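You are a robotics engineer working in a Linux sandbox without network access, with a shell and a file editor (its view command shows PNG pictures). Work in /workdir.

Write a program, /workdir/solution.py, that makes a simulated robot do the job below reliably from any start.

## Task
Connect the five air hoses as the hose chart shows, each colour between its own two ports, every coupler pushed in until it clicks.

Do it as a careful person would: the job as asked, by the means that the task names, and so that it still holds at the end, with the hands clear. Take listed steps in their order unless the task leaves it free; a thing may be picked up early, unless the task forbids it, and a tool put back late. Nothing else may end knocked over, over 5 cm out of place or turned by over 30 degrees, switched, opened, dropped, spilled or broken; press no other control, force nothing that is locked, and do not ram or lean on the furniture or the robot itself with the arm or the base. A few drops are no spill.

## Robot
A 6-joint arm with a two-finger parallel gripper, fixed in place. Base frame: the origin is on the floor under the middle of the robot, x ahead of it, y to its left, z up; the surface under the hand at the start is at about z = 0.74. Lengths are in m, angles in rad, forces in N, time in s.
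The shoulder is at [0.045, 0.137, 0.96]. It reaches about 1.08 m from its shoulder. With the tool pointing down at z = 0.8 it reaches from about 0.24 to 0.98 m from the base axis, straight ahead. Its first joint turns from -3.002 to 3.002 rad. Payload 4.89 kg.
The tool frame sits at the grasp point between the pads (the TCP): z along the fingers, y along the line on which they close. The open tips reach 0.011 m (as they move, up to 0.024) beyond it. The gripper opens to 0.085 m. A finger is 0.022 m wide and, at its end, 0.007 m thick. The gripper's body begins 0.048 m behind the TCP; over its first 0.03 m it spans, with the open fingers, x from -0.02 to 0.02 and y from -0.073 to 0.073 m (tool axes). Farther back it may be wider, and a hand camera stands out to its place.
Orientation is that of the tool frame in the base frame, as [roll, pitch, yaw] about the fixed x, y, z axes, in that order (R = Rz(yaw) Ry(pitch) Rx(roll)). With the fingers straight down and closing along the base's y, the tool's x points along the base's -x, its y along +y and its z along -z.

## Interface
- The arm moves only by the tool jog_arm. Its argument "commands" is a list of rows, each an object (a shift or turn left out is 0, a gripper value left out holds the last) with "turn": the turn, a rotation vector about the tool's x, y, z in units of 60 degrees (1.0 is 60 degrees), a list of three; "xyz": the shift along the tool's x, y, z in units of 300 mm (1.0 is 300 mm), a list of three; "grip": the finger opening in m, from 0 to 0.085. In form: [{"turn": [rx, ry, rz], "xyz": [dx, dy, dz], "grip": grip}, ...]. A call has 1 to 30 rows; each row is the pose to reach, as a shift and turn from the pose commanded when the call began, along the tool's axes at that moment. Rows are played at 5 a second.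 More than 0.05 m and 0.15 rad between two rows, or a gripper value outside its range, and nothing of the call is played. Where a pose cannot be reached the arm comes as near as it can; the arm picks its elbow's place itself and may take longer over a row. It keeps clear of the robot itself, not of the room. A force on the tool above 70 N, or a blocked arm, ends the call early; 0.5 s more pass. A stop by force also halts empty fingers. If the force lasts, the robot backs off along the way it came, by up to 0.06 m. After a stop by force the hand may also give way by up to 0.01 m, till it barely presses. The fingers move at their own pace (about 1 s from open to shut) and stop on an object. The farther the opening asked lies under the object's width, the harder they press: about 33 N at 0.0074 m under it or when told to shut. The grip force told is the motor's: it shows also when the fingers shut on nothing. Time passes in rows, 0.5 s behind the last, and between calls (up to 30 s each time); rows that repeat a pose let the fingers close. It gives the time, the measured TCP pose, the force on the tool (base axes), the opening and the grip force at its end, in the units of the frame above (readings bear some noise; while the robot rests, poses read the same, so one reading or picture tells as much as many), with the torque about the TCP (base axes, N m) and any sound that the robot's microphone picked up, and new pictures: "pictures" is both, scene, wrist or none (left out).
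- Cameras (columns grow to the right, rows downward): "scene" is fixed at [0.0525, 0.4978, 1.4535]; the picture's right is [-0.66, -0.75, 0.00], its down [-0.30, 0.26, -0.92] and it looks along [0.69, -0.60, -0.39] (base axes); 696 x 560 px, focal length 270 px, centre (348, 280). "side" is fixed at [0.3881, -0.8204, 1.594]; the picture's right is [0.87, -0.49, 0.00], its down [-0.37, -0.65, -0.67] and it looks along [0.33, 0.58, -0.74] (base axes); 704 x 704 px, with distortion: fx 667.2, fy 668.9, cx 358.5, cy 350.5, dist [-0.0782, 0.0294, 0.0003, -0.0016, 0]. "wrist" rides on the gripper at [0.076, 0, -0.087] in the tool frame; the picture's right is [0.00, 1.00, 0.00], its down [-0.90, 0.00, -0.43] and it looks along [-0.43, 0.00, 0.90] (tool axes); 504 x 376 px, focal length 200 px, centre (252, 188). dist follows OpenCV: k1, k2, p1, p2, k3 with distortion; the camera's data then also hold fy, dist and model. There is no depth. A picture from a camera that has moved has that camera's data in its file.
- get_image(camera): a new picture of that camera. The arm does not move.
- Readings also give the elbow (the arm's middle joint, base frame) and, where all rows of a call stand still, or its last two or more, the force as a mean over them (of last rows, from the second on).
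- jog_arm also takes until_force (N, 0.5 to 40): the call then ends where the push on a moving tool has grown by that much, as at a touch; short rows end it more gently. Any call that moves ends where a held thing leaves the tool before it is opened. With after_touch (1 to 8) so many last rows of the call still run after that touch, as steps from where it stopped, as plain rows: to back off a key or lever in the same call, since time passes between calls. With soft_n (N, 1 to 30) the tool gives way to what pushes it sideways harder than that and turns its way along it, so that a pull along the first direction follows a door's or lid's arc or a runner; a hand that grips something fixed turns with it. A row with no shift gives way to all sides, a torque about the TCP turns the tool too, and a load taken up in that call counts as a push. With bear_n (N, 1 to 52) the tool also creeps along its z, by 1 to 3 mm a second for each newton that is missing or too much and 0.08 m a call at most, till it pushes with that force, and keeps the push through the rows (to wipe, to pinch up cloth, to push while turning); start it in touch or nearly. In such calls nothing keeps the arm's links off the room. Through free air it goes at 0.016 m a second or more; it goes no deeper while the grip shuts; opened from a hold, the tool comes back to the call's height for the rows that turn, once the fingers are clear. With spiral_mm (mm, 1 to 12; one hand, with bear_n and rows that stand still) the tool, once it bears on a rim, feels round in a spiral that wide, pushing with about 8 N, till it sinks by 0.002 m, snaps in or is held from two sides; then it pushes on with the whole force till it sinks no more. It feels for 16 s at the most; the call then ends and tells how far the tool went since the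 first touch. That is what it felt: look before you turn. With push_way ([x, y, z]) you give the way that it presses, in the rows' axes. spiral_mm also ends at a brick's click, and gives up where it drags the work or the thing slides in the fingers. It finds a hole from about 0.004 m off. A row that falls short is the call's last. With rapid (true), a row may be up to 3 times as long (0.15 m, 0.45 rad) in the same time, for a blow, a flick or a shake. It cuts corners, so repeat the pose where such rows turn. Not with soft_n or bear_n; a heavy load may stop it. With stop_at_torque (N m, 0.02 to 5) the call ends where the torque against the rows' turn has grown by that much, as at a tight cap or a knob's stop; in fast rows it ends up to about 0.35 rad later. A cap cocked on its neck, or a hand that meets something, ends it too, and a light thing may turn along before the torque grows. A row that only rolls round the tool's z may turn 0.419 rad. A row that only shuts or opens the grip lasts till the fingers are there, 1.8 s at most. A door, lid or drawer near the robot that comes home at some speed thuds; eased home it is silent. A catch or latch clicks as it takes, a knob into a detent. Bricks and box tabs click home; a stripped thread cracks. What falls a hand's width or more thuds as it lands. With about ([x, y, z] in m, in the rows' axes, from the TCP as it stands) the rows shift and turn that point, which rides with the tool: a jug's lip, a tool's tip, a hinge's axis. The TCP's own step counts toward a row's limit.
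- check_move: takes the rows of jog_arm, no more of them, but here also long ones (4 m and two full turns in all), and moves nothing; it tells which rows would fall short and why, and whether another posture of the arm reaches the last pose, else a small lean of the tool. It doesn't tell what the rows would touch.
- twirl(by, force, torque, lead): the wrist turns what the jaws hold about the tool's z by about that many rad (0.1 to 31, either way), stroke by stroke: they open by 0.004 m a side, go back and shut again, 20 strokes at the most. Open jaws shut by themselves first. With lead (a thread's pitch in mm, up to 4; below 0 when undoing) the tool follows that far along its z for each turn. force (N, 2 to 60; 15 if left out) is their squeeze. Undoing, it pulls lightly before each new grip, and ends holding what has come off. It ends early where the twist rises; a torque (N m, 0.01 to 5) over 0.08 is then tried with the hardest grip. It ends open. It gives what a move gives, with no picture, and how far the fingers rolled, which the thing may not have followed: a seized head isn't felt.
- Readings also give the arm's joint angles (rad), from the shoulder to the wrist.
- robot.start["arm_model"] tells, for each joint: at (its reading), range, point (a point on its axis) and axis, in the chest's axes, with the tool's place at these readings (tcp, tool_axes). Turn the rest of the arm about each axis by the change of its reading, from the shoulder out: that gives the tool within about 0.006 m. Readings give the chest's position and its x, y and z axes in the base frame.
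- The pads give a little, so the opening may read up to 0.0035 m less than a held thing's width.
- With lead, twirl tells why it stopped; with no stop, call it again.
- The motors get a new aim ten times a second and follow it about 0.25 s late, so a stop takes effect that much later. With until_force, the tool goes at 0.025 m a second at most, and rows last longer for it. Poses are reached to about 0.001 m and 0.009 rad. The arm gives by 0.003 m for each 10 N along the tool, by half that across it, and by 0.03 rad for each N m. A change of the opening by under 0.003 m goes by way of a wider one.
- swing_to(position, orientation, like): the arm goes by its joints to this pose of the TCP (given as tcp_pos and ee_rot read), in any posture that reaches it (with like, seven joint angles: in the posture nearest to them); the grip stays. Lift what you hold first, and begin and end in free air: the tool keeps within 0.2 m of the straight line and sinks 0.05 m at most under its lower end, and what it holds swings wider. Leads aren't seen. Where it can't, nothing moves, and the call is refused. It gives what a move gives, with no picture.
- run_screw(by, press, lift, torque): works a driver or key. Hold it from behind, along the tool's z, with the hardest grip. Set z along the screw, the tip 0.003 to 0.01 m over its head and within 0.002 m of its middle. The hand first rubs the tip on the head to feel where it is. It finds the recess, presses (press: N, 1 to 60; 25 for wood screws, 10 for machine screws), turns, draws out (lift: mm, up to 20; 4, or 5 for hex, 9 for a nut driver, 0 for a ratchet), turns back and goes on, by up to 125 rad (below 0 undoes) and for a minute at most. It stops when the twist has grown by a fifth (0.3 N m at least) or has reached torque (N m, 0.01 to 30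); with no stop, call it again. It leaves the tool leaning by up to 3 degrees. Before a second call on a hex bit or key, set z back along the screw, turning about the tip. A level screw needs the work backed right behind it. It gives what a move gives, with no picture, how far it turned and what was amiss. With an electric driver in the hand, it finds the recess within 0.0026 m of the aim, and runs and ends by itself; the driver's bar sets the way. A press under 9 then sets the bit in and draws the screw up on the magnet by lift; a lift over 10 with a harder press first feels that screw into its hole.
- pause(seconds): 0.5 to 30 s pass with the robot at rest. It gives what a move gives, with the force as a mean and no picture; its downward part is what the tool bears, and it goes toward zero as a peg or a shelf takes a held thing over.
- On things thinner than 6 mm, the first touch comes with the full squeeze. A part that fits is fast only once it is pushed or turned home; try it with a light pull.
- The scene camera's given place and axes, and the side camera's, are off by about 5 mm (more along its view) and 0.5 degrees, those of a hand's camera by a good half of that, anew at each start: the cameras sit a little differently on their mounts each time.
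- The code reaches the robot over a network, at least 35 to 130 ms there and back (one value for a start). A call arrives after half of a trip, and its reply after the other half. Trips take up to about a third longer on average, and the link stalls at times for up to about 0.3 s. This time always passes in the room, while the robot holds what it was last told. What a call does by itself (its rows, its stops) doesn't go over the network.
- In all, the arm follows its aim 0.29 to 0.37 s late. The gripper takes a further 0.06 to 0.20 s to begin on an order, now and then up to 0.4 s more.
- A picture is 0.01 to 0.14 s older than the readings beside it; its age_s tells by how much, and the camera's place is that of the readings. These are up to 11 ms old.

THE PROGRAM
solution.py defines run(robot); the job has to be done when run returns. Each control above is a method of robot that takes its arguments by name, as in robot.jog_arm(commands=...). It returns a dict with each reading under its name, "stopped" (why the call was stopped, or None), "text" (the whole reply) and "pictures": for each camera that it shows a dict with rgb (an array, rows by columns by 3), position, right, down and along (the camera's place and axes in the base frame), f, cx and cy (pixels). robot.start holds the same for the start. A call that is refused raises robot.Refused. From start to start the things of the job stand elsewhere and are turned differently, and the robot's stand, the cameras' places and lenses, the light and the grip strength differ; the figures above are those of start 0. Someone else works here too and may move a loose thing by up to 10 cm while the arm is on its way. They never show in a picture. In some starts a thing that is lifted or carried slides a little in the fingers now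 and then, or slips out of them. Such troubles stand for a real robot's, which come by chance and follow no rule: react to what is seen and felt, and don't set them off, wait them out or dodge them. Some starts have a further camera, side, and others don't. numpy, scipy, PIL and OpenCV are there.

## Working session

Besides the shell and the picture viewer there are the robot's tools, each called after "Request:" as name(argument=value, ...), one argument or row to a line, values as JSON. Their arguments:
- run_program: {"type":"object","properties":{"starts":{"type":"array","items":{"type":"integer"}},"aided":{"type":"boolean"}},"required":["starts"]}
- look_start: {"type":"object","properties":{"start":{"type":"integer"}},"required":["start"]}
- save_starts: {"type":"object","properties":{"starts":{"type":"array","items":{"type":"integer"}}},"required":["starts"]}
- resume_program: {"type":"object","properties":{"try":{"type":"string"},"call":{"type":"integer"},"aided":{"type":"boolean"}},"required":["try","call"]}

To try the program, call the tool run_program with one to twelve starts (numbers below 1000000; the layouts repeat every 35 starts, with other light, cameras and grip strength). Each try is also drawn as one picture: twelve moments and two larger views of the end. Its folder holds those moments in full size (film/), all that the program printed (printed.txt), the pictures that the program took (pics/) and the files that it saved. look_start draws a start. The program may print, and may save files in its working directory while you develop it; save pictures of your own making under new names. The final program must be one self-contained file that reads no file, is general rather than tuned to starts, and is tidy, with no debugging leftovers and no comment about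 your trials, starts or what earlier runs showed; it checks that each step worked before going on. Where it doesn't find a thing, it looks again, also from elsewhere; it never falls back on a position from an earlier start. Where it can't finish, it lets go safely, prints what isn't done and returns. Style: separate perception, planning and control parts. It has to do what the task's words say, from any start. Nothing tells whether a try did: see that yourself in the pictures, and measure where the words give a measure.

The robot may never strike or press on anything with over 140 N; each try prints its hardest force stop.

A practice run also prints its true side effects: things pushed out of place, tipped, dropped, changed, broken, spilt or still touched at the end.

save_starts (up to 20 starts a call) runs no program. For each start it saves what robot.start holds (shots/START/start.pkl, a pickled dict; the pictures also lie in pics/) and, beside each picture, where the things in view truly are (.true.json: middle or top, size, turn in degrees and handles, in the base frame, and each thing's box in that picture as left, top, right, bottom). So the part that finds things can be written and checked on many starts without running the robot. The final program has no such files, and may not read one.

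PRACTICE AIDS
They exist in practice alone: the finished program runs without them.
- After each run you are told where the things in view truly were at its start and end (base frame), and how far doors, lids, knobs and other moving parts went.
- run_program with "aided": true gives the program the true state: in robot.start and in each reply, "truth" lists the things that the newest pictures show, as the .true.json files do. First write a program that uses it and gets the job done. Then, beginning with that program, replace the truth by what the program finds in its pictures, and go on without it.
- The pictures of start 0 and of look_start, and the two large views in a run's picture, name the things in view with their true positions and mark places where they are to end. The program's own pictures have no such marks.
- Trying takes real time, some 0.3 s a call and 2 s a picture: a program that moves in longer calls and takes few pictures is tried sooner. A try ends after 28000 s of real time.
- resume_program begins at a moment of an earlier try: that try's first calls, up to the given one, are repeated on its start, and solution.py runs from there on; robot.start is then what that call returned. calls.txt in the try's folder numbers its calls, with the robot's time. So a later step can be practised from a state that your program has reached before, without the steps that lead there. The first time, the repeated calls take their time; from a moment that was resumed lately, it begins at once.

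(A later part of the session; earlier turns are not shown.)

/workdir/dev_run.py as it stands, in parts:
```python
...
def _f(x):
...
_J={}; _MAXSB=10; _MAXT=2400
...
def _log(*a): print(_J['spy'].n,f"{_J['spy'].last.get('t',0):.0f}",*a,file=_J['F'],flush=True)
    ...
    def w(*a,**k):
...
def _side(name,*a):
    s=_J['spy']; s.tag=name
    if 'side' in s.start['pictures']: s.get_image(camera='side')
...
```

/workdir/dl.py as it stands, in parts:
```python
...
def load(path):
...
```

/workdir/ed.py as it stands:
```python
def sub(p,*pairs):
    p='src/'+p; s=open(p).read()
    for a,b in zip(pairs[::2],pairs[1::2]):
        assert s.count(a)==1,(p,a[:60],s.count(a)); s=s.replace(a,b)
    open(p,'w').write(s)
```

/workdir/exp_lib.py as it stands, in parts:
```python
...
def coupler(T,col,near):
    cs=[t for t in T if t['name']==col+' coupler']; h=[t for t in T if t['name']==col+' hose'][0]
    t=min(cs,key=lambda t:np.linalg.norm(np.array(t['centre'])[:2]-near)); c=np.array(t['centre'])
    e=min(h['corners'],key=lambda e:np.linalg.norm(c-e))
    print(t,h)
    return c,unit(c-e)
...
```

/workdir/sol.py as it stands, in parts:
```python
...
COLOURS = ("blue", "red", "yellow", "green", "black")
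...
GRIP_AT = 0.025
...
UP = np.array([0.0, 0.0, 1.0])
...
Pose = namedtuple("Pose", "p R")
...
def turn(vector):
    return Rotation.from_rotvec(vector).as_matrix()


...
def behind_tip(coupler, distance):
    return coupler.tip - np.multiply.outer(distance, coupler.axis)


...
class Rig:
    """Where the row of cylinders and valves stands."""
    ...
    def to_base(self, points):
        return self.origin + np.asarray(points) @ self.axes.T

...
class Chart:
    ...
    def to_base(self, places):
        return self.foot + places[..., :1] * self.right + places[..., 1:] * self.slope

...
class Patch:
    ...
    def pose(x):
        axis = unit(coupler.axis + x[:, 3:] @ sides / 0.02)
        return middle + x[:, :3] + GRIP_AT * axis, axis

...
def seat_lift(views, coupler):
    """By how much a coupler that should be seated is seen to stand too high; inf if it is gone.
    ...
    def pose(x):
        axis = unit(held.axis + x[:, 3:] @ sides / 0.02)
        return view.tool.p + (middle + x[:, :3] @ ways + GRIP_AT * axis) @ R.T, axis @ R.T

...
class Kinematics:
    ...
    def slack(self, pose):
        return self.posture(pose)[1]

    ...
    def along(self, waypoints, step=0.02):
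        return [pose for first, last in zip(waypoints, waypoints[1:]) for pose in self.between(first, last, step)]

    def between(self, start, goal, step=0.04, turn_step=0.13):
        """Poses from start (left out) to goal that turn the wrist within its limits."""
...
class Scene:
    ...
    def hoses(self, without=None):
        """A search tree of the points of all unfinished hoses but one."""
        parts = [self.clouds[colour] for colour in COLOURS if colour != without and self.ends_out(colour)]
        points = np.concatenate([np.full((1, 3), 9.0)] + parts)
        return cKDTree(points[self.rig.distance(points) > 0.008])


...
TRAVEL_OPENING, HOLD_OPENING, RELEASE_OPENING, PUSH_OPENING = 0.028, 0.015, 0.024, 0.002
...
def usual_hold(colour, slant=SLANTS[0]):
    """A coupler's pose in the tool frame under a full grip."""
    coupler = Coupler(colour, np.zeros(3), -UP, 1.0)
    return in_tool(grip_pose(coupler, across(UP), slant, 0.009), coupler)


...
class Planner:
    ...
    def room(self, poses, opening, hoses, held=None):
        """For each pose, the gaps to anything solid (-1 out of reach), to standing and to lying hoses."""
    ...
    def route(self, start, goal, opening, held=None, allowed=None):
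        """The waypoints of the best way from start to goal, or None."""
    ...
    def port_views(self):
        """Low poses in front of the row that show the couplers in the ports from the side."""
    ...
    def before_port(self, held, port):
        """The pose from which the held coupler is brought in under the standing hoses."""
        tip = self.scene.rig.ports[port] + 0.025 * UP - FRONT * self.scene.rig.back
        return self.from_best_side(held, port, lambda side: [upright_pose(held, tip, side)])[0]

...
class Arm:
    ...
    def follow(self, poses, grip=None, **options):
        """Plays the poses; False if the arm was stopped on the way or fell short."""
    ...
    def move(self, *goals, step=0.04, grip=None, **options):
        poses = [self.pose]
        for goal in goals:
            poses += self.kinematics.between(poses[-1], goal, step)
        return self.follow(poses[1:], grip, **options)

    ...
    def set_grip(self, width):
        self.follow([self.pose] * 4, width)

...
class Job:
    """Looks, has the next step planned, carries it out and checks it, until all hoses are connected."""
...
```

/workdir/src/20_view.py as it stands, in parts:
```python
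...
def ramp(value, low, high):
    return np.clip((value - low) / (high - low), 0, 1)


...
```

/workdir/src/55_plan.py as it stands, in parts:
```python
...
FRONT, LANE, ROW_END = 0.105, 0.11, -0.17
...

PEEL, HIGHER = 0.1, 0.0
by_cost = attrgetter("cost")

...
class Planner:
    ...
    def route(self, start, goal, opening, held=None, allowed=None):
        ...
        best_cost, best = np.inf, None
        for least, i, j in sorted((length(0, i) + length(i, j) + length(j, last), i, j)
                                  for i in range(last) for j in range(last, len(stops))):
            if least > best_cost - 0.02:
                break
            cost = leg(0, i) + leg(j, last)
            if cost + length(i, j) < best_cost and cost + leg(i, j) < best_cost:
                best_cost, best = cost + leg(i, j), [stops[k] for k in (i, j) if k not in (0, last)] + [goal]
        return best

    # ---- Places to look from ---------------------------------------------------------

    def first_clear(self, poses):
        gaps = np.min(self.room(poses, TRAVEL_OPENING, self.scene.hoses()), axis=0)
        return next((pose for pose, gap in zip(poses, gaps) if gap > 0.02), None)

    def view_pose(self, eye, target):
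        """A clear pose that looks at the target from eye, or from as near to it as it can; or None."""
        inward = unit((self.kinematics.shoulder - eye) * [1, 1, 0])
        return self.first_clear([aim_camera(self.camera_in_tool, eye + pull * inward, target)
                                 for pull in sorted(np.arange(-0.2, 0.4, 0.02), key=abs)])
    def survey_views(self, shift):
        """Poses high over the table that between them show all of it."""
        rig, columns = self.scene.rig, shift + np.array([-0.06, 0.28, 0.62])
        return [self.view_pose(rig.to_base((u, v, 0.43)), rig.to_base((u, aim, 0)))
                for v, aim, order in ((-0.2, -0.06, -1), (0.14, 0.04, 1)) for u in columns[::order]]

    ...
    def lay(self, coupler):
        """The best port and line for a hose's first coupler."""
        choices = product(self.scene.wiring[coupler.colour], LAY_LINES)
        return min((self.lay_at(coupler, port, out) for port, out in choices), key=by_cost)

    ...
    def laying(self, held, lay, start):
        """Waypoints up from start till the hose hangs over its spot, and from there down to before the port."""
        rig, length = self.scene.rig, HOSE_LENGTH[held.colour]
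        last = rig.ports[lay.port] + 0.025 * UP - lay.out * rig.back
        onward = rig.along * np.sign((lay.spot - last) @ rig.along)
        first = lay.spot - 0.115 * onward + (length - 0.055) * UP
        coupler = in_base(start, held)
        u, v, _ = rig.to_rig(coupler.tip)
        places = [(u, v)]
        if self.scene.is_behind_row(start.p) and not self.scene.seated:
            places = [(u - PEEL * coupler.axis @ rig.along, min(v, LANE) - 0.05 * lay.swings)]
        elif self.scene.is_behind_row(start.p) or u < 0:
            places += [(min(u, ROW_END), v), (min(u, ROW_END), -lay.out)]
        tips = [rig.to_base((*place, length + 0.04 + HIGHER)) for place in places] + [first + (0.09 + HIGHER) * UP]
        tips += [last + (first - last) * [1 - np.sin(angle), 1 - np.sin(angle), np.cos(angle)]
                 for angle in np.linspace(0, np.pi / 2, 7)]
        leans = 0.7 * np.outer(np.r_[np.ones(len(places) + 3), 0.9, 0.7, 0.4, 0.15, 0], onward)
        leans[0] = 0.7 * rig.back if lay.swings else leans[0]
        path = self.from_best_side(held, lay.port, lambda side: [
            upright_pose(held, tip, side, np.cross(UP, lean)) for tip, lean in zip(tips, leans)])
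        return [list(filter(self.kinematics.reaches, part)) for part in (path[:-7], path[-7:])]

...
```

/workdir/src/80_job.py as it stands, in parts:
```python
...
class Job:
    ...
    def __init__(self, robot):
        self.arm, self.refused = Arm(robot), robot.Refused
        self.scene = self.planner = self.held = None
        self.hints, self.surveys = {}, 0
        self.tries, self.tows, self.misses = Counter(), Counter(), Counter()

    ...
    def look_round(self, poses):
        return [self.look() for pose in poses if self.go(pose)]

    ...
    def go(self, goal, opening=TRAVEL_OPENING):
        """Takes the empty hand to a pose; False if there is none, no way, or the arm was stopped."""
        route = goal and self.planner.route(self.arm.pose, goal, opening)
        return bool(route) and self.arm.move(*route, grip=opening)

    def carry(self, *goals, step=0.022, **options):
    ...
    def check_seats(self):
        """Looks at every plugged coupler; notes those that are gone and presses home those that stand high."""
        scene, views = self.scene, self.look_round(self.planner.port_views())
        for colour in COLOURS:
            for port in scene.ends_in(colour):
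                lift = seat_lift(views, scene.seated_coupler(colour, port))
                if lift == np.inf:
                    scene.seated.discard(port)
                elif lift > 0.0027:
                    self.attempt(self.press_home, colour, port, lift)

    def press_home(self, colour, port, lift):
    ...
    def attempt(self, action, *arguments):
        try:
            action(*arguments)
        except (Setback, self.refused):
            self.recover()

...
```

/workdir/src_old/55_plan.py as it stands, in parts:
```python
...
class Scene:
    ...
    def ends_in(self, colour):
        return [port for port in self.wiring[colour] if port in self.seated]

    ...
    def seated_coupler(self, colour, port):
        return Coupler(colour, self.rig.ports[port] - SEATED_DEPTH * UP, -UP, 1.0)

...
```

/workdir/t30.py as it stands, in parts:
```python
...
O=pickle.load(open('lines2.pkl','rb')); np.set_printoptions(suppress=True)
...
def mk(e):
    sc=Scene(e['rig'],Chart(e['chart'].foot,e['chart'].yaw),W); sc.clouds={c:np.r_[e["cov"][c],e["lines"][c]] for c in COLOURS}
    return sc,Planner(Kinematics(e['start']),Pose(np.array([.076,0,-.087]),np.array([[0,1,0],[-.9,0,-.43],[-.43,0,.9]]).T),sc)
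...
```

View /workdir/v/a.png

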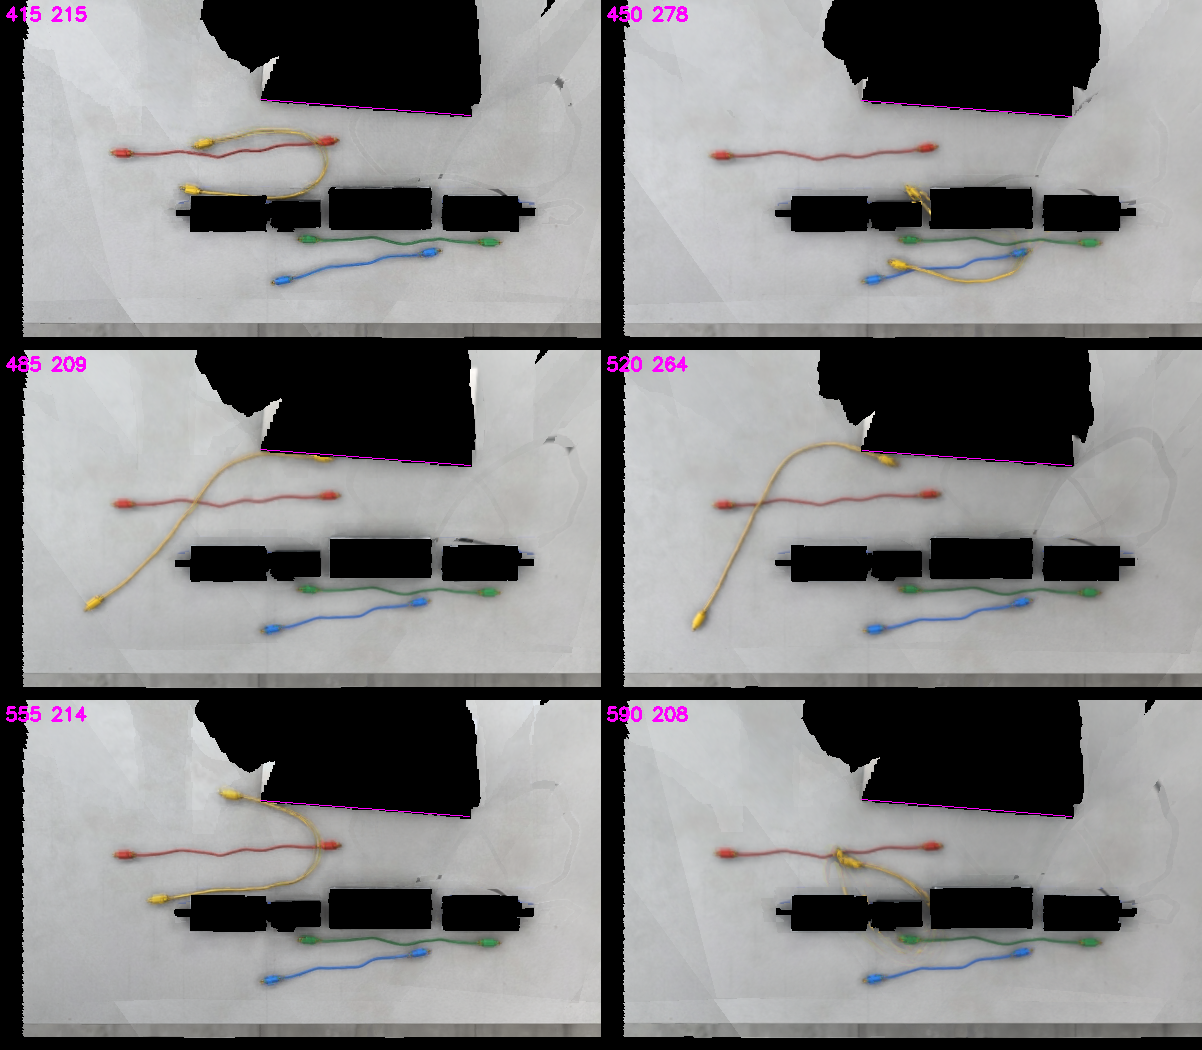

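```bash
cd /workdir; cat src/50_kin.py; cat src/30_hose.py
```

```text
# ======================================================================================
# Planning
# ======================================================================================

STAND = np.array([(0.133, 0.2, 0.8), (0.133, 0.0, 0.88)])  # upper front corners of the robot's base and column


class Kinematics:
    """The arm's posture (elbow up, wrist outward) for a pose of the tool."""

    def __init__(self, start):
        model = start["arm_model"]
        points, axes = np.array(model["point"]), np.array(model["axis"])

        def in_plane(v):
            return np.linalg.norm(v - axes[1] * (v @ axes[1]))

        self.shoulder = np.array(start["chest position"]) + points[0]
        self.upper_arm, self.forearm = in_plane(points[3] - points[1]), in_plane(points[4] - points[3])
        self.offset = (points[5] - points[0]) @ axes[1]
        self.wrist = abs((points[6] - points[5]) @ axes[5])
        self.hand = (np.array(model["tcp"]) - points[5]) @ axes[6]
        self.fold_limit, self.spin_limit = model["range"][4][1] - 0.05, model["range"][6][1] - 0.08

    def angles(self, pose):
        """The arm's heading and the hand's pitch, side lean and spin."""
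        x, y, _ = pose.p - self.hand * pose.R[:, 2] - self.shoulder
        heading = np.arctan2(y, x) - np.arcsin(min(1.0, self.offset / np.hypot(x, y)))
        m = turn(-UP * heading) @ pose.R @ FINGERS_DOWN
        return np.array([heading, np.arctan2(m[0, 2], m[2, 2]), -np.arcsin(np.clip(m[1, 2], -1, 1)),
                         np.arctan2(m[1, 0], m[1, 1])])

    def posture(self, pose):
        """The elbow, the forearm's end, the wrist's bend and its centre; and about how far the nearest limit is."""
        heading, pitch, lean, spin = self.angles(pose)
        ahead, left, _ = turn(UP * heading).T
        centre = pose.p - self.hand * pose.R[:, 2]
        bend = centre + self.wrist * unit(np.cross(left, pose.R[:, 2]))
        end = bend - self.offset * left
        span = np.linalg.norm(end - self.shoulder)
        way = (end - self.shoulder) / span
        along = (span ** 2 + self.upper_arm ** 2 - self.forearm ** 2) / (2 * span)
        elbow = self.shoulder + way * along + np.cross(way, left) * np.sqrt(max(self.upper_arm ** 2 - along ** 2, 0))
        fold = np.pi + np.arctan2((elbow - end) @ ahead, (elbow - end)[2]) - pitch
        spare_turn = min(self.spin_limit - abs(spin), self.fold_limit - fold, lean + 0.97, 1.1 - lean, 1.0 - pitch)
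        off_stand = np.linalg.norm(np.maximum(np.abs(end) - STAND, 0), axis=1).min() - 0.097
        off_shoulder = min(span - 0.165, centre[0] - self.shoulder[0] - 0.19)
        stretch = self.upper_arm + self.forearm - 0.012 - span
        return (elbow, end, bend, centre), min(0.2 * spare_turn, off_stand, off_shoulder, stretch)

    def slack(self, pose):
        return self.posture(pose)[1]

    def reaches(self, pose):
        return self.slack(pose) > 0

    def along(self, waypoints, step=0.02):
        return [pose for first, last in zip(waypoints, waypoints[1:]) for pose in self.between(first, last, step)]

    def between(self, start, goal, step=0.04, turn_step=0.13):
        """Poses from start (left out) to goal that turn the wrist within its limits."""
        first, last = self.angles(start), self.angles(goal)
        count = max(1, int(np.ceil(np.linalg.norm(goal.p - start.p) / step)))
        while True:
            shares = np.linspace(0, 1, count + 1)[:, None]
            angles = first + (last - first) * shares
            turns = Rotation.from_euler("Z", angles[:, :1]) * Rotation.from_euler("YXZ", angles[:, 1:])
            largest = (turns[:-1].inv() * turns[1:]).magnitude().max()
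            if largest <= turn_step:
                break
            count = max(count + 1, int(count * largest / turn_step))
        places = start.p + (goal.p - start.p) * shares
        return [Pose(p, R @ FINGERS_DOWN) for p, R in zip(places[1:], turns.as_matrix()[1:])]


def aim_camera(camera_in_tool, eye, target, heading=0.0, lift=0.3):
    """The tool pose that puts the camera at eye, with the target above the fingers in the picture."""
    level = turn(UP * heading) @ FINGERS_DOWN @ camera_in_tool.R
    sight, wanted = level @ np.array([0, -np.sin(lift), np.cos(lift)]), unit(target - eye)
    swing = unit(np.cross(sight, wanted)) * np.arccos(np.clip(sight @ wanted, -1, 1))
    R = turn(swing) @ level @ camera_in_tool.R.T
    return Pose(eye - R @ camera_in_tool.p, R)


VOXEL = 0.0025


def hose_cloud(views, colour, rig, chart, middle, reach):
    """The points within reach of the middle that show the colour from nearly every side."""
    if len(views) < 3:
        return np.zeros((0, 3))
    heights = rig.table + VOXEL * np.arange(1, min(100, reach / VOXEL + 20))
    cells = []
    for view in views:
        lit = (view.maps[colour] * (view.plain if colour == "black" else view.known) > 0.6).astype(np.uint8)
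        lit -= cv2.morphologyEx(lit, cv2.MORPH_OPEN, np.ones((31, 31), np.uint8))
        pixels = np.argwhere(lit)[:, ::-1]
        pixels = pixels[np.linalg.norm(np.cross(unit(view.rays(pixels)), middle - view.camera.p), axis=1) < reach]
        pixels = pixels[::1 + len(pixels) // 1500]
        points = view.on_level(pixels[:, None], heights[heights < view.camera.p[2] - 0.06, None])
        points = rig.to_rig(points[np.linalg.norm(points - middle, axis=-1) < reach])
        cells.append((np.round(points / VOXEL).astype(np.int64) + 512) @ [1 << 20, 1 << 10, 1])
    cells = np.unique(np.concatenate(cells))
    points = rig.to_base(VOXEL * ((cells[:, None] >> [20, 10, 0] & 1023) - 512))
    tally = np.zeros((len(points), 3), np.float32)
    for view in views:
        pixels = view.project(points)
        shown = view.shows(points, pixels) * sample(view.known, pixels)
        hit = shown * ramp(sample(view.maps[colour], pixels), 0.1, 0.7)
        tally += np.stack([hit, shown - hit, hit * sample(view.plain, pixels)], axis=1)
        hopeful = tally[:, 1] < 0.25 * len(views)
        points, tally = points[hopeful], tally[hopeful]
    hits, misses, plain_hits = tally.T
    points = points[(hits > 2.4) & (misses < 0.25 * hits) & ((plain_hits > 1.5) | (colour != "black"))]
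    off_chart = (chart.distance(points) > 0.015) | (points[:, 2] < rig.table + 0.016)
    points = points[off_chart & (rig.distance(points) > 0.002)]
    return points[cKDTree(points).query_ball_point(points, 0.006, return_length=True) > 3]


# The stretches of a coupler and its hose: from, to, radius, whether of brass.
COUPLER_PARTS = ((0.0, 0.0015, 0.0022, True), (0.0015, NIPPLE_END, NIPPLE_RADIUS, True),
                 (NIPPLE_END, BODY_FLAT_END, 0.0078, False), (BODY_FLAT_END, BODY_END, 0.0064, False),
                 (BODY_END, NUT_END, NUT_RADIUS, True), (NUT_END, 0.06, HOSE_RADIUS, False))


class Patch:
    """The pixels of a view round a place, to compare with a drawn coupler."""

    def __init__(self, view, colour, middle, reach, count):
        self.eye, self.colour = view.camera.p, colour
        self.pixel_size = max(view.depth(middle), 0.03) / view.f
        radius = reach / self.pixel_size
        step = max(1.0, radius * np.sqrt(np.pi / count))
        offsets = np.stack(np.meshgrid(*[np.arange(-radius, radius, step)] * 2), axis=-1)
        pixels = np.round(view.project(middle) + offsets[np.linalg.norm(offsets, axis=-1) < radius])
        shown = view.shows(middle, pixels) > 0.9
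        pixels, self.share = pixels[shown], shown.mean()
        self.blur = 0.8 * step * self.pixel_size + 0.0002
        self.rays = unit(view.rays(pixels))
        self.body, self.brass = sample(view.maps[colour], pixels), sample(view.maps["yellow"], pixels)
        others = [sample(view.maps[other], pixels) for other in COLOURS if other not in (colour, "yellow", "black")]
        self.weight = 1 - 0.8 * np.max(others, axis=0)
        self.doubt = (1 - sample(view.plain, pixels)) * (colour == "black")

    def draw(self, tips, axes):
        """For each coupler: how far each pixel shows its colour, shows brass, and lies near it."""
        offset = self.eye - tips
        cos = axes @ self.rays.T
        sin = np.sqrt(np.maximum(1 - cos ** 2, 0.01))
        aside = np.abs(np.cross(offset, axes) @ self.rays.T) / sin
        back = (cos * (offset @ self.rays.T) - np.sum(offset * axes, axis=1, keepdims=True)) / sin ** 2
        body, brass, nearest = 0.0, 0.0, np.inf
        for start, end, radius, is_brass in COUPLER_PARTS:
            bulge = np.sqrt(np.maximum(radius ** 2 - aside ** 2, 0)) * np.abs(cos)
            gap = np.maximum(aside - radius, np.maximum(start - back, back - end) * sin - bulge)
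            cover = np.clip(0.5 - gap / (2 * self.blur), 0, 1)
            room = 1 - body - brass
            cover = np.where(cos < 0, np.minimum(cover, room), cover)
            kept = 1 - np.maximum(cover - room, 0) / (body + brass + 1e-9)
            body, brass = body * kept + cover * (not is_brass), brass * kept + cover * is_brass
            nearest = np.minimum(nearest, gap) if end <= NUT_END else nearest
        return body, brass, ramp(nearest, 0.0045 + self.blur, 0.002 + self.blur)

    def compare(self, tips, axes):
        """By coupler, channel and pixel: the errors, and what they would be on a bare table."""
        body, brass, near = self.draw(tips, axes)
        if self.colour == "yellow":
            drawn, errors = [body + brass], [body + brass - self.body]
        else:
            drawn = [body, 1.5 * brass]
            errors = [(body - self.body) * np.where(body < self.body, 1 - self.doubt, 1), 1.5 * (brass - self.brass)]
        return np.stack(errors, axis=1) * (near * self.weight)[:, None], np.stack(drawn, axis=1) * self.weight


def patches_at(views, colour, middle, reach, count, most=5):
    patches = [Patch(view, colour, middle, reach, count) for view in views if view.depth(middle) > 0.04]
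    return sorted((patch for patch in patches if patch.share > 0.35), key=lambda patch: patch.pixel_size)[:most]


def likeness(patches, tips, axes):
    """For each coupler: 1 for a perfect match, 0 for no better than a bare table."""
    error, bare = sum(np.sum(np.square(patch.compare(tips, axes)), axis=-1) for patch in patches)
    return np.mean(1 - (error + 2) / (bare + 2), axis=1)


def is_sure(coupler, allowance=0.0):
    """Yellow has no contrast with its brass ends, so it has to match better; black is blurred by its shadow."""
    return coupler.score + allowance > {"yellow": 0.87, "black": 0.53}.get(coupler.colour, 0.6)


def fit_coupler(views, coupler):
    """The coupler's pose that best explains the nearest views."""
    middle = behind_tip(coupler, GRIP_AT)
    patches = patches_at(views, coupler.colour, middle, 0.032, 3000)
    if len(patches) < 2:
        return coupler._replace(score=0.0)
    sides = np.array([across(coupler.axis), np.cross(coupler.axis, across(coupler.axis))])

    def pose(x):
        axis = unit(coupler.axis + x[:, 3:] @ sides / 0.02)
        return middle + x[:, :3] + GRIP_AT * axis, axis

    def errors(x):
        return np.concatenate([patch.compare(*pose(x))[0].reshape(len(x), -1) for patch in patches], axis=1)

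    tips, axes = pose(descend(errors, np.zeros(5))[None])
    return Coupler(coupler.colour, tips[0], axes[0], likeness(patches, tips, axes)[0])


def match(view, coupler):
    """How well one view shows the coupler where it is said to be; 0 if it is hidden."""
    patches = patches_at([view], coupler.colour, behind_tip(coupler, GRIP_AT), 0.032, 3000)
    return likeness(patches, coupler.tip[None], coupler.axis[None])[0] if patches else 0.0


def flipped(coupler):
    return coupler._replace(tip=behind_tip(coupler, 2 * GRIP_AT), axis=-coupler.axis)


def hose_offset(view, colour, point, way, radius):
    """The step across its way from the point to the middle of a lying hose or coupler; None if it is not there."""
    offsets = np.linspace(-0.01, 0.01, 41)[:, None] * np.cross(UP, way)
    line = point + offsets[:, None] + np.linspace(-0.006, 0.006, 7)[:, None] * way

    def colour_at(*sides):
        strips = line + np.multiply.outer(sides, np.cross(UP, way))[:, None, None]
        return sample(view.maps[colour], view.project(strips)).mean(axis=(0, 2))

    flanks = radius + np.array([0.0005, 0.0015, 0.0025])
    ridge = colour_at(*np.linspace(0.001 - radius, radius - 0.001, 9)) - colour_at(*flanks, *-flanks)
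    return offsets[ridge.argmax()] if ridge.max() > 0.25 else None


def seat_lift(views, coupler):
    """By how much a coupler that should be seated is seen to stand too high; inf if it is gone.

    The best view decides, as other hoses may hang in front of it.
    """
    lifts = np.arange(-0.003, 0.0121, 0.0005)
    tips, axes = coupler.tip + lifts[:, None] * UP, np.tile(coupler.axis, (len(lifts), 1))
    patches = patches_at(views, coupler.colour, behind_tip(coupler, GRIP_AT), 0.032, 3000, 3)
    if not patches:
        return 0.0
    if all(np.average(patch.body, weights=patch.draw(tips, axes)[0][6] + 1e-9) < 0.25 for patch in patches):
        return np.inf
    scores = np.max([likeness([patch], tips, axes) for patch in patches], axis=0)
    return lifts[scores.argmax()] if scores.max() > 0.4 else 0.0


def settle(coupler, table):
    """The coupler laid exactly flat, if it seems to lie on the bare table."""
    middle = behind_tip(coupler, GRIP_AT)
    if middle[2] > table + BODY_RADIUS + 0.0013:
        return coupler
    axis = unit(coupler.axis * [1, 1, 0])
    return coupler._replace(tip=np.r_[middle[:2], table + BODY_RADIUS] + GRIP_AT * axis, axis=axis)


def descend(errors, x, rounds=12, probe=0.0003):
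    """Gauss-Newton steps for a function that takes many parameter rows (in m) at once."""
    for _ in range(rounds):
        values = errors(x + np.r_[np.eye(len(x)), -np.eye(len(x)), np.zeros((1, len(x)))] * probe)
        slopes = (values[:len(x)] - values[len(x):-1]) / (2 * probe)
        step = -np.linalg.solve(slopes @ slopes.T + 1e4 * np.eye(len(x)), slopes @ values[-1])
        tries = x + np.array([0, 0.5, 1, 2, 4])[:, None] * step
        best = np.sum(errors(tries) ** 2, axis=1).argmin()
        x = tries[best]
        if best == 0 or np.abs(step).max() < 2e-5:
            break
    return x


def find_couplers(views, colour, cloud, allowance, most=9):
    """The couplers at the thick places of a hose's cloud, the surest first."""
    index = np.arange(160) + 0.5
    rise, around = 1 - index / 80, index * 2.399963
    ways = np.c_[np.sqrt(1 - rise ** 2) * np.cos(around), np.sqrt(1 - rise ** 2) * np.sin(around), rise]
    axes = np.tile(ways, (3, 1))
    lengths = np.repeat(GRIP_AT + np.array([-0.005, 0, 0.005]), len(ways))[:, None]
    crowd = cKDTree(cloud).query_ball_point(cloud, 0.009, return_length=True)
    found = []
    while len(cloud) and crowd.max() > 30 and most:
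        distance = np.linalg.norm(cloud - cloud[crowd.argmax()], axis=1)
        middle = cloud[distance < 0.016].mean(axis=0)
        crowd[distance < 0.024], most = 0, most - 1
        patches = patches_at(views, colour, middle, 0.034, 500)
        if len(patches) >= 2:
            scores = likeness(patches, middle + lengths * axes, axes)
            reverse = np.where(axes @ axes[scores.argmax()] < -0.5, scores, -np.inf)
            fits = [fit_coupler(views, Coupler(colour, middle + lengths[i] * axes[i], axes[i], 0.0))
                    for i in (scores.argmax(), reverse.argmax())]
            best = max(fits, key=lambda fit: fit.score)
            if is_sure(best, allowance):
                found.append(best)
                crowd[np.linalg.norm(cloud - behind_tip(best, GRIP_AT), axis=1) < 0.03] = 0
    found.sort(key=lambda coupler: -coupler.score)
    return [coupler for i, coupler in enumerate(found) if all(apart(coupler, other) > 0.014 for other in found[:i])]


def fit_held(view, held):
    """Where the coupler sits between the pads (tool frame), starting from where it should."""
    R, middle = view.tool.R, behind_tip(held, GRIP_AT)
    patch = Patch(view, held.colour, view.tool.p + R @ middle, 0.04, 20000)
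    sight = unit(middle - R.T @ (view.camera.p - view.tool.p))
    ways = np.array([np.cross(sight, [0, 1, 0]), [0, 1, 0], sight])
    sides = np.array([np.cross(held.axis, [0, 1, 0]), [0, 1, 0]])
    stiffness = np.array([100, 1000, 1000, 300, 1000])

    def pose(x):
        axis = unit(held.axis + x[:, 3:] @ sides / 0.02)
        return view.tool.p + (middle + x[:, :3] @ ways + GRIP_AT * axis) @ R.T, axis @ R.T

    def errors(x):
        return np.c_[patch.compare(*pose(x))[0].reshape(len(x), -1), x * stiffness]

    starts = np.outer(np.arange(-0.012, 0.0121, 0.002), np.eye(5)[0])
    tips, axes = pose(descend(errors, starts[np.sum(errors(starts) ** 2, axis=1).argmin()])[None])
    return in_tool(view.tool, Coupler(held.colour, tips[0], axes[0], likeness([patch], tips, axes)[0]))
```

```bash
cd /workdir; python - <<'E'
from ed import sub
sub('55_plan.py',
'PEEL, HIGHER = 0.1, 0.0\n','',
'''        """Waypoints up from start till the hose hangs over its spot, and from there down to before the port."""
''','''        """Waypoints up from start till the hose hangs over its spot, and from there down to before the port.

        From among the hoses behind the row it is peeled back over itself and lifted higher, so that they stay there.
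        """
''',
'        places = [(u, v)]\n','        places, spare = [(u, v)], 0.04\n',
'places = [(u - PEEL * coupler.axis @ rig.along, min(v, LANE) - 0.05 * lay.swings)]','places, spare = [(u - 0.25 * coupler.axis @ rig.along, min(v, LANE) - 0.05 * lay.swings)], 0.12',
'tips = [rig.to_base((*place, length + 0.04 + HIGHER)) for place in places] + [first + (0.09 + HIGHER) * UP]','tips = [rig.to_base((*place, length + spare)) for place in places] + [first + (0.05 + spare) * UP]',
'        return [list(filter(self.kinematics.reaches, part)) for part in (path[:-7], path[-7:])]','''        rising = path[:1] + self.kinematics.along(path[:-7])
        return [list(filter(self.kinematics.reaches, part)) for part in (rising, path[-7:])]''')
E
./build.sh; sed -n 1,40p cr.py | head -30; python - <<'E'
import pickle
for s in (468,423,416):
    D=pickle.load(open(f'/workdir/runs/032_start{s}/log.pkl','rb')); print(s,[e['call'] for e in D['log'] if e['tag']=='check_seats' and 'wrist' in e['pictures']])
E
```

```text
# cr.py cols RUN:cam:call[,call..] ... -> v/a.png   (nearest picture of that camera at or after the call)
from dl import *
ims=[]; C={}
for a in sys.argv[2:]:
    r,cam,calls=a.split(':'); import glob; r=glob.glob(f'runs/*{r}')[-1] if '_' in r else sorted(glob.glob(f'runs/*_start{r}'))[-1]
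    if r not in C: C={r:pickle.load(open(r+'/log.pkl','rb'))}
    for c in calls.split(','):
        e=next((e for e in C[r]['log'] if cam in e['pictures'] and e['call']>=int(c)),None)
        if e is None: continue
        im=cv2.imdecode(e['pictures'][cam]['png'],1)
        if cam=='side': im=np.ascontiguousarray(im[170:546,120:624])
        cv2.putText(im,f"{r.split('start')[1]} {e['call']} {e['tag']}",(5,20),0,.6,(255,0,255),2); ims.append(im)
save('v/a.png',mont(ims,int(sys.argv[1])))
468 [617, 620, 623, 626]
423 [645, 648, 651, 654]
416 [634, 637, 640, 643]
```

```bash
cd /workdir; python cr.py 3 032_start468:wrist:617,620 032_start423:wrist:645,648 032_start416:wrist:634,637
```

```text
(no output)
```

View /workdir/v/a.png

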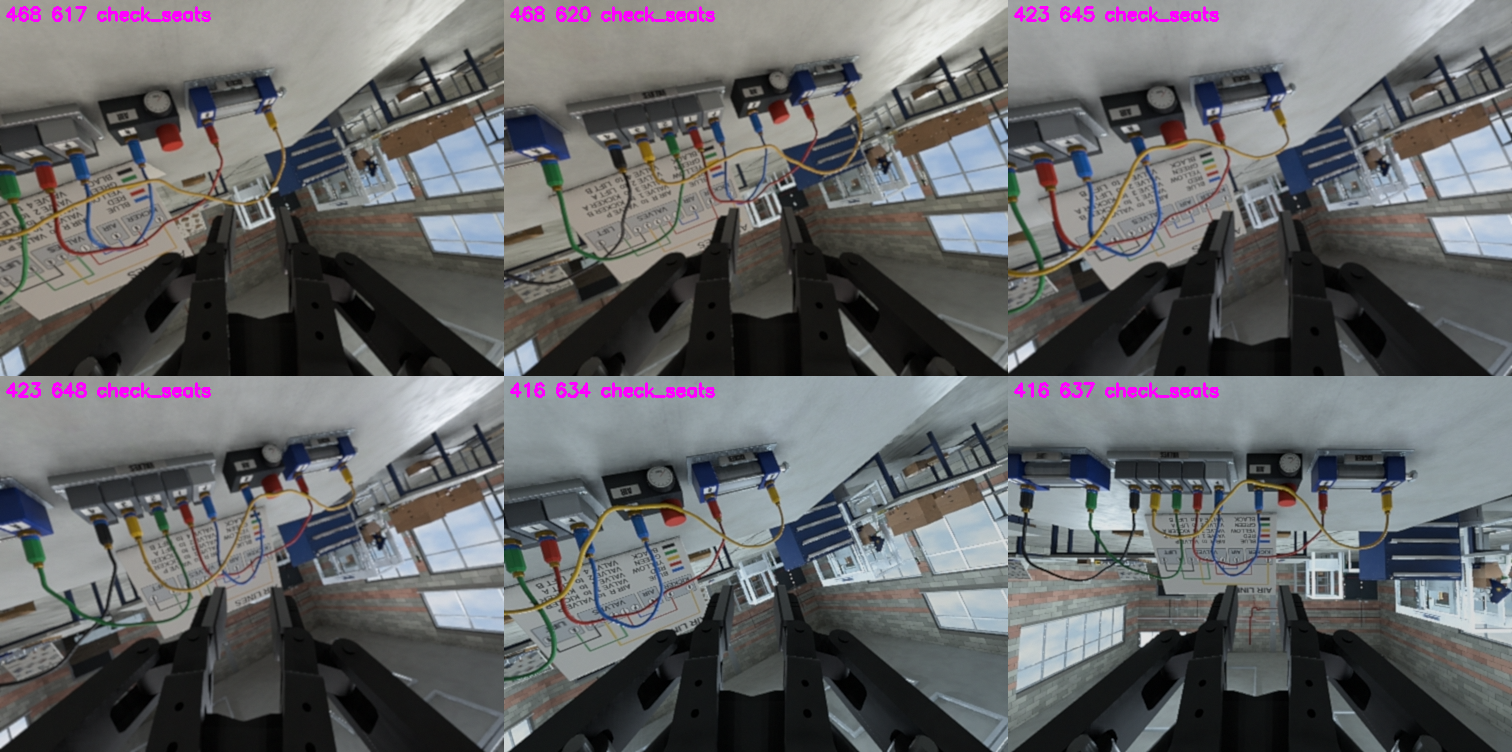

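```bash
cd /workdir; cat > t46.py <<'E'
from t30 import *
r='runs/032_start423'; D=pickle.load(open(r+'/log.pkl','rb')); o,y,sh,tw=pickle.load(open(r+'/cal.pkl','rb'))
e=dict(O[3]); e['rig']=rig=Rig(o,y); sc,P=mk(e); sc.seated=set(range(10))
E=[x for x in D['log'] if x['call']==654][0]; s=Pose(np.array(E['tcp_pos']),Rotation.from_euler('xyz',E['ee_rot']).as_matrix())
for port in range(10):
    g=P.before_port(usual_hold('yellow'),port); rt=P.route(s,g,RELEASE_OPENING); print(port,rt and len(rt),round(P.kinematics.slack(g),3),np.round(P.room([s,g],RELEASE_OPENING,sc.hoses())[:2],3).tolist())
g=P.before_port(usual_hold('yellow'),0)
for i,v in enumerate(P.port_views()): rt=P.route(v,g,RELEASE_OPENING); print('from view',i,rt and len(rt))
po=P.kinematics.between(s,g,0.03); print(np.round([P.kinematics.slack(p) for p in po],3)); print(np.round(P.room(po,RELEASE_OPENING,sc.hoses())[:2],3))
E
python t46.py
```

```text
0 None 0.005 [[0.089, 0.065], [0.052, -0.017]]
1 None 0.006 [[0.089, 0.06], [0.052, -0.022]]
2 None 0.018 [[0.089, 0.065], [0.052, -0.016]]
3 3 0.058 [[0.089, 0.065], [0.052, -0.017]]
4 3 0.065 [[0.089, 0.065], [0.052, -0.017]]
5 3 0.062 [[0.089, 0.065], [0.052, -0.017]]
6 2 0.059 [[0.089, 0.065], [0.052, -0.017]]
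7 1 0.057 [[0.089, 0.065], [0.052, -0.009]]
8 1 0.054 [[0.089, 0.065], [0.052, 0.044]]
9 1 0.051 [[0.089, 0.065], [0.052, 0.081]]
from view 0 1
from view 1 None
from view 2 None
from view 3 None
[ 0.02   0.026  0.031  0.037  0.042  0.047  0.053  0.058  0.064  0.07
  0.064  0.046  0.031  0.018  0.007 -0.    -0.005 -0.005 -0.002  0.005]
[[ 0.087  0.084  0.082  0.08   0.078  0.077  0.075  0.074  0.073  0.072
   0.071  0.07   0.07   0.069  0.068 -1.    -1.    -1.    -1.     0.065]
 [ 0.053  0.042  0.018 -0.004 -0.018 -0.036 -0.036 -0.035 -0.033 -0.032
  -0.03  -0.029 -0.027 -0.026 -0.024 -1.    -1.    -1.    -1.    -0.017]]
```

```bash
cd /workdir; python - <<'E'
from ed import sub
sub('55_plan.py',
'''        return best

    # ---- Places to look from''','''        return best

    def detour(self, start, goal, opening):
        """The waypoints of a way by one of the poses high over the table, or None."""
        for high in sorted(filter(None, self.survey_views(0.0)), key=lambda pose: np.linalg.norm(pose.p - goal.p))[:3]:
            down = self.route(high, goal, opening)
            up = down and self.route(start, high, opening)
            if up:
                return up + down
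        return None

    # ---- Places to look from''')
sub('80_job.py',
'''        route = goal and self.planner.route(self.arm.pose, goal, opening)
        return bool(route) and self.arm.move(*route, grip=opening)
''','''        start, planner = self.arm.pose, self.planner
        route = goal and (planner.route(start, goal, opening) or planner.detour(start, goal, opening))
        return bool(route) and self.arm.move(*route, grip=opening)
''',
'''        """Looks at every plugged coupler; notes those that are gone and presses home those that stand high."""
        scene, views = self.scene, self.look_round(self.planner.port_views())
        for colour in COLOURS:
            for port in scene.ends_in(colour):
                lift = seat_lift(views, scene.seated_coupler(colour, port))
                if lift == np.inf:
                    scene.seated.discard(port)
                elif lift > 0.0027:
                    self.attempt(self.press_home, colour, port, lift)
''','''        """Looks at every plugged coupler; notes those that are gone, presses home one that stands high, looks again."""
        scene, views = self.scene, self.look_round(self.planner.port_views())
        for colour, port in [(colour, port) for colour in COLOURS for port in scene.ends_in(colour)]:
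            lift = seat_lift(views, scene.seated_coupler(colour, port))
            if lift == np.inf:
                scene.seated.discard(port)
            elif lift > 0.0027 and port not in self.pressed:
                self.pressed.add(port)
                self.attempt(self.press_home, colour, port, lift)
                return self.check_seats()
        return None
''',
'self.hints, self.surveys = {}, 0','self.hints, self.pressed, self.surveys = {}, set(), 0')
E
./build.sh; cat >> t46.py <<'E'
import time
for port in range(3):
    t=time.time(); g=P.before_port(usual_hold('yellow'),port); rt=P.detour(s,g,RELEASE_OPENING); print(port,rt and len(rt),time.time()-t)
E
python t46.py | tail -3; awk 'length>120{print FILENAME": "FNR}' src/*.py
```

```text
0 4 2.008521556854248
1 4 2.908888816833496
2 4 1.4785687923431396
src/20_view.py: 112
```

```bash
cd /workdir; sed -n 104,118p src/20_view.py; cat > dev_e14.py <<'E'

def patch():
    rng=np.random.default_rng(int(_J['spy'].start['pictures']['wrist']['rgb'].astype(int).sum()))
    cols=list(rng.permutation(COLOURS)); drops={c:(int(rng.choice([1,2,3,3,4,6,6,7])),rng.uniform(0.3,1)) for c in cols[:2]}
    slides={c:int(rng.choice([3,6])) for c in cols[2:4]}; n=Counter(); _log('VARIANT',drops,slides)
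    carry=Job.carry
    def new(self,*goals,step=0.022,**k):
        c=self.held and self.held.colour; i=n[c]; n[c]+=1; A=self.arm
        if c in drops and drops[c][0]==i and goals:
            poses=A.kinematics.along([A.pose,*goals],step); A.follow(poses[:max(1,int(drops[c][1]*len(poses)))])
            _log('X DROP',c,i,_f(A.pose)); A.set_grip(0.04); A.set_grip(0.04); A.set_grip(0.0); A.set_grip(0.0); _side('drop')
            return carry(self,A.pose)
        if slides.get(c)==i:
            a=rng.uniform(0,2*np.pi); d=rng.uniform(0.002,0.006)*np.array([np.cos(a),0,np.sin(a)]); t=rng.uniform(-0.14,0.14)
            mid=behind_tip(self.held,GRIP_AT)+d; ax=turn([0,t,0])@self.held.axis
            self.held=self.held._replace(tip=mid+GRIP_AT*ax,axis=ax); _log('X SLIDE',c,i,np.round(d*1e3,1),round(np.degrees(t)))
        return carry(self,*goals,step=step,**k)
    Job.carry=new
E
cat ev.py
```

```text
    around = cv2.morphologyEx(cv2.blur(level, (5, 5)), cv2.MORPH_CLOSE, np.ones((41, 41), np.uint8))
    top = level + 0.12
    return {
        "blue": ramp(np.minimum(b - r, 2.6 * (g - r)) / top, 0.2, 0.45) * ramp((b - g) / top, 0.05, 0.15),
        "navy": ramp((b - g) / top, 0.2, 0.35),
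        "red": ramp((r - g) / top, 0.2, 0.42) * ramp((g - b) / top, 0.24, 0.14),
        "green": ramp((g - np.maximum(r, b)) / top, 0.08, 0.25),
        "yellow": ramp((g - b) / top, 0.12, 0.3) * ramp((r - g) / top, -0.08, 0.02),
        "black": ramp(level / np.clip(around, 0.62, 1), 0.58, 0.46) * ramp((level - image.min(axis=2)) / top, 0.28, 0.16),
    }


def find_rig(view):
    """The rig's rough place, from its red knob, blue port rings and cylinder caps, or None."""
    rings = cv2.GaussianBlur(view.maps["blue"], (0, 0), 1.5)
# ev.py RUNDIR... : compact event list
import sys,re
for d in sys.argv[1:]:
    out=[]; sp=0
    for l in open(d+'/log.txt'):
        w=l.split()
        if len(w)<3: continue
        if w[2]=='PLUG': out.append(f"{w[3][:3]}{w[4]}@{w[0]}"); sp=0
        elif w[2]=='TOW': out.append(f"tow{w[3][3:6]}{w[5][-2]}@{w[0]}")
        elif w[2]=='SETBACK': out.append(f"[{w[0]} {' '.join(w[3:])[-30:]}]")
        elif w[2]=='grip_in_port': out.append(f"GRIP{w[4]}{w[-1][0]}@{w[0]}")
        elif w[2]=='FOLLOW':
            if 'SPIRAL' in l:
                if sp or 'snap' not in l: out.append('sp'+'+-'['snap' not in l])
                sp+=1
            else: out.append('STOP@'+w[0])
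        elif w[2]=='is_held_down' and 'False' in l: out.append('LOOSE')
        elif w[2]=='real': out.append(f't={w[1]} real={float(w[3]):.0f}')
        elif 'Error' in l: out.append(l.strip()[:100])
    print(d.split('start')[1],' '.join(out))
```

```bash
cd /workdir; python - <<'E'
from ed import sub
sub('20_view.py',
'''    top = level + 0.12
''','''    top, shade = level + 0.12, level / np.clip(around, 0.62, 1)
''','ramp(level / np.clip(around, 0.62, 1), 0.58, 0.46)','ramp(shade, 0.58, 0.46)')
s=open('ev.py').read()
s=s.replace("        elif w[2]=='is_held_down'","        elif w[2]=='X' and w[3] in('DROP','SLIDE'): out.append(f'{w[3]}-{w[4][:3]}{w[5]}@{w[0]}')\n        elif w[2]=='is_held_down'")
open('ev.py','w').write(s)
E
./build.sh dev_log.py dev_e14.py dev_run.py; python -c "import solution"; awk 'length>120{print FILENAME": "FNR}' src/*.py; cp -r src src_033
```

```text
(no output)
```

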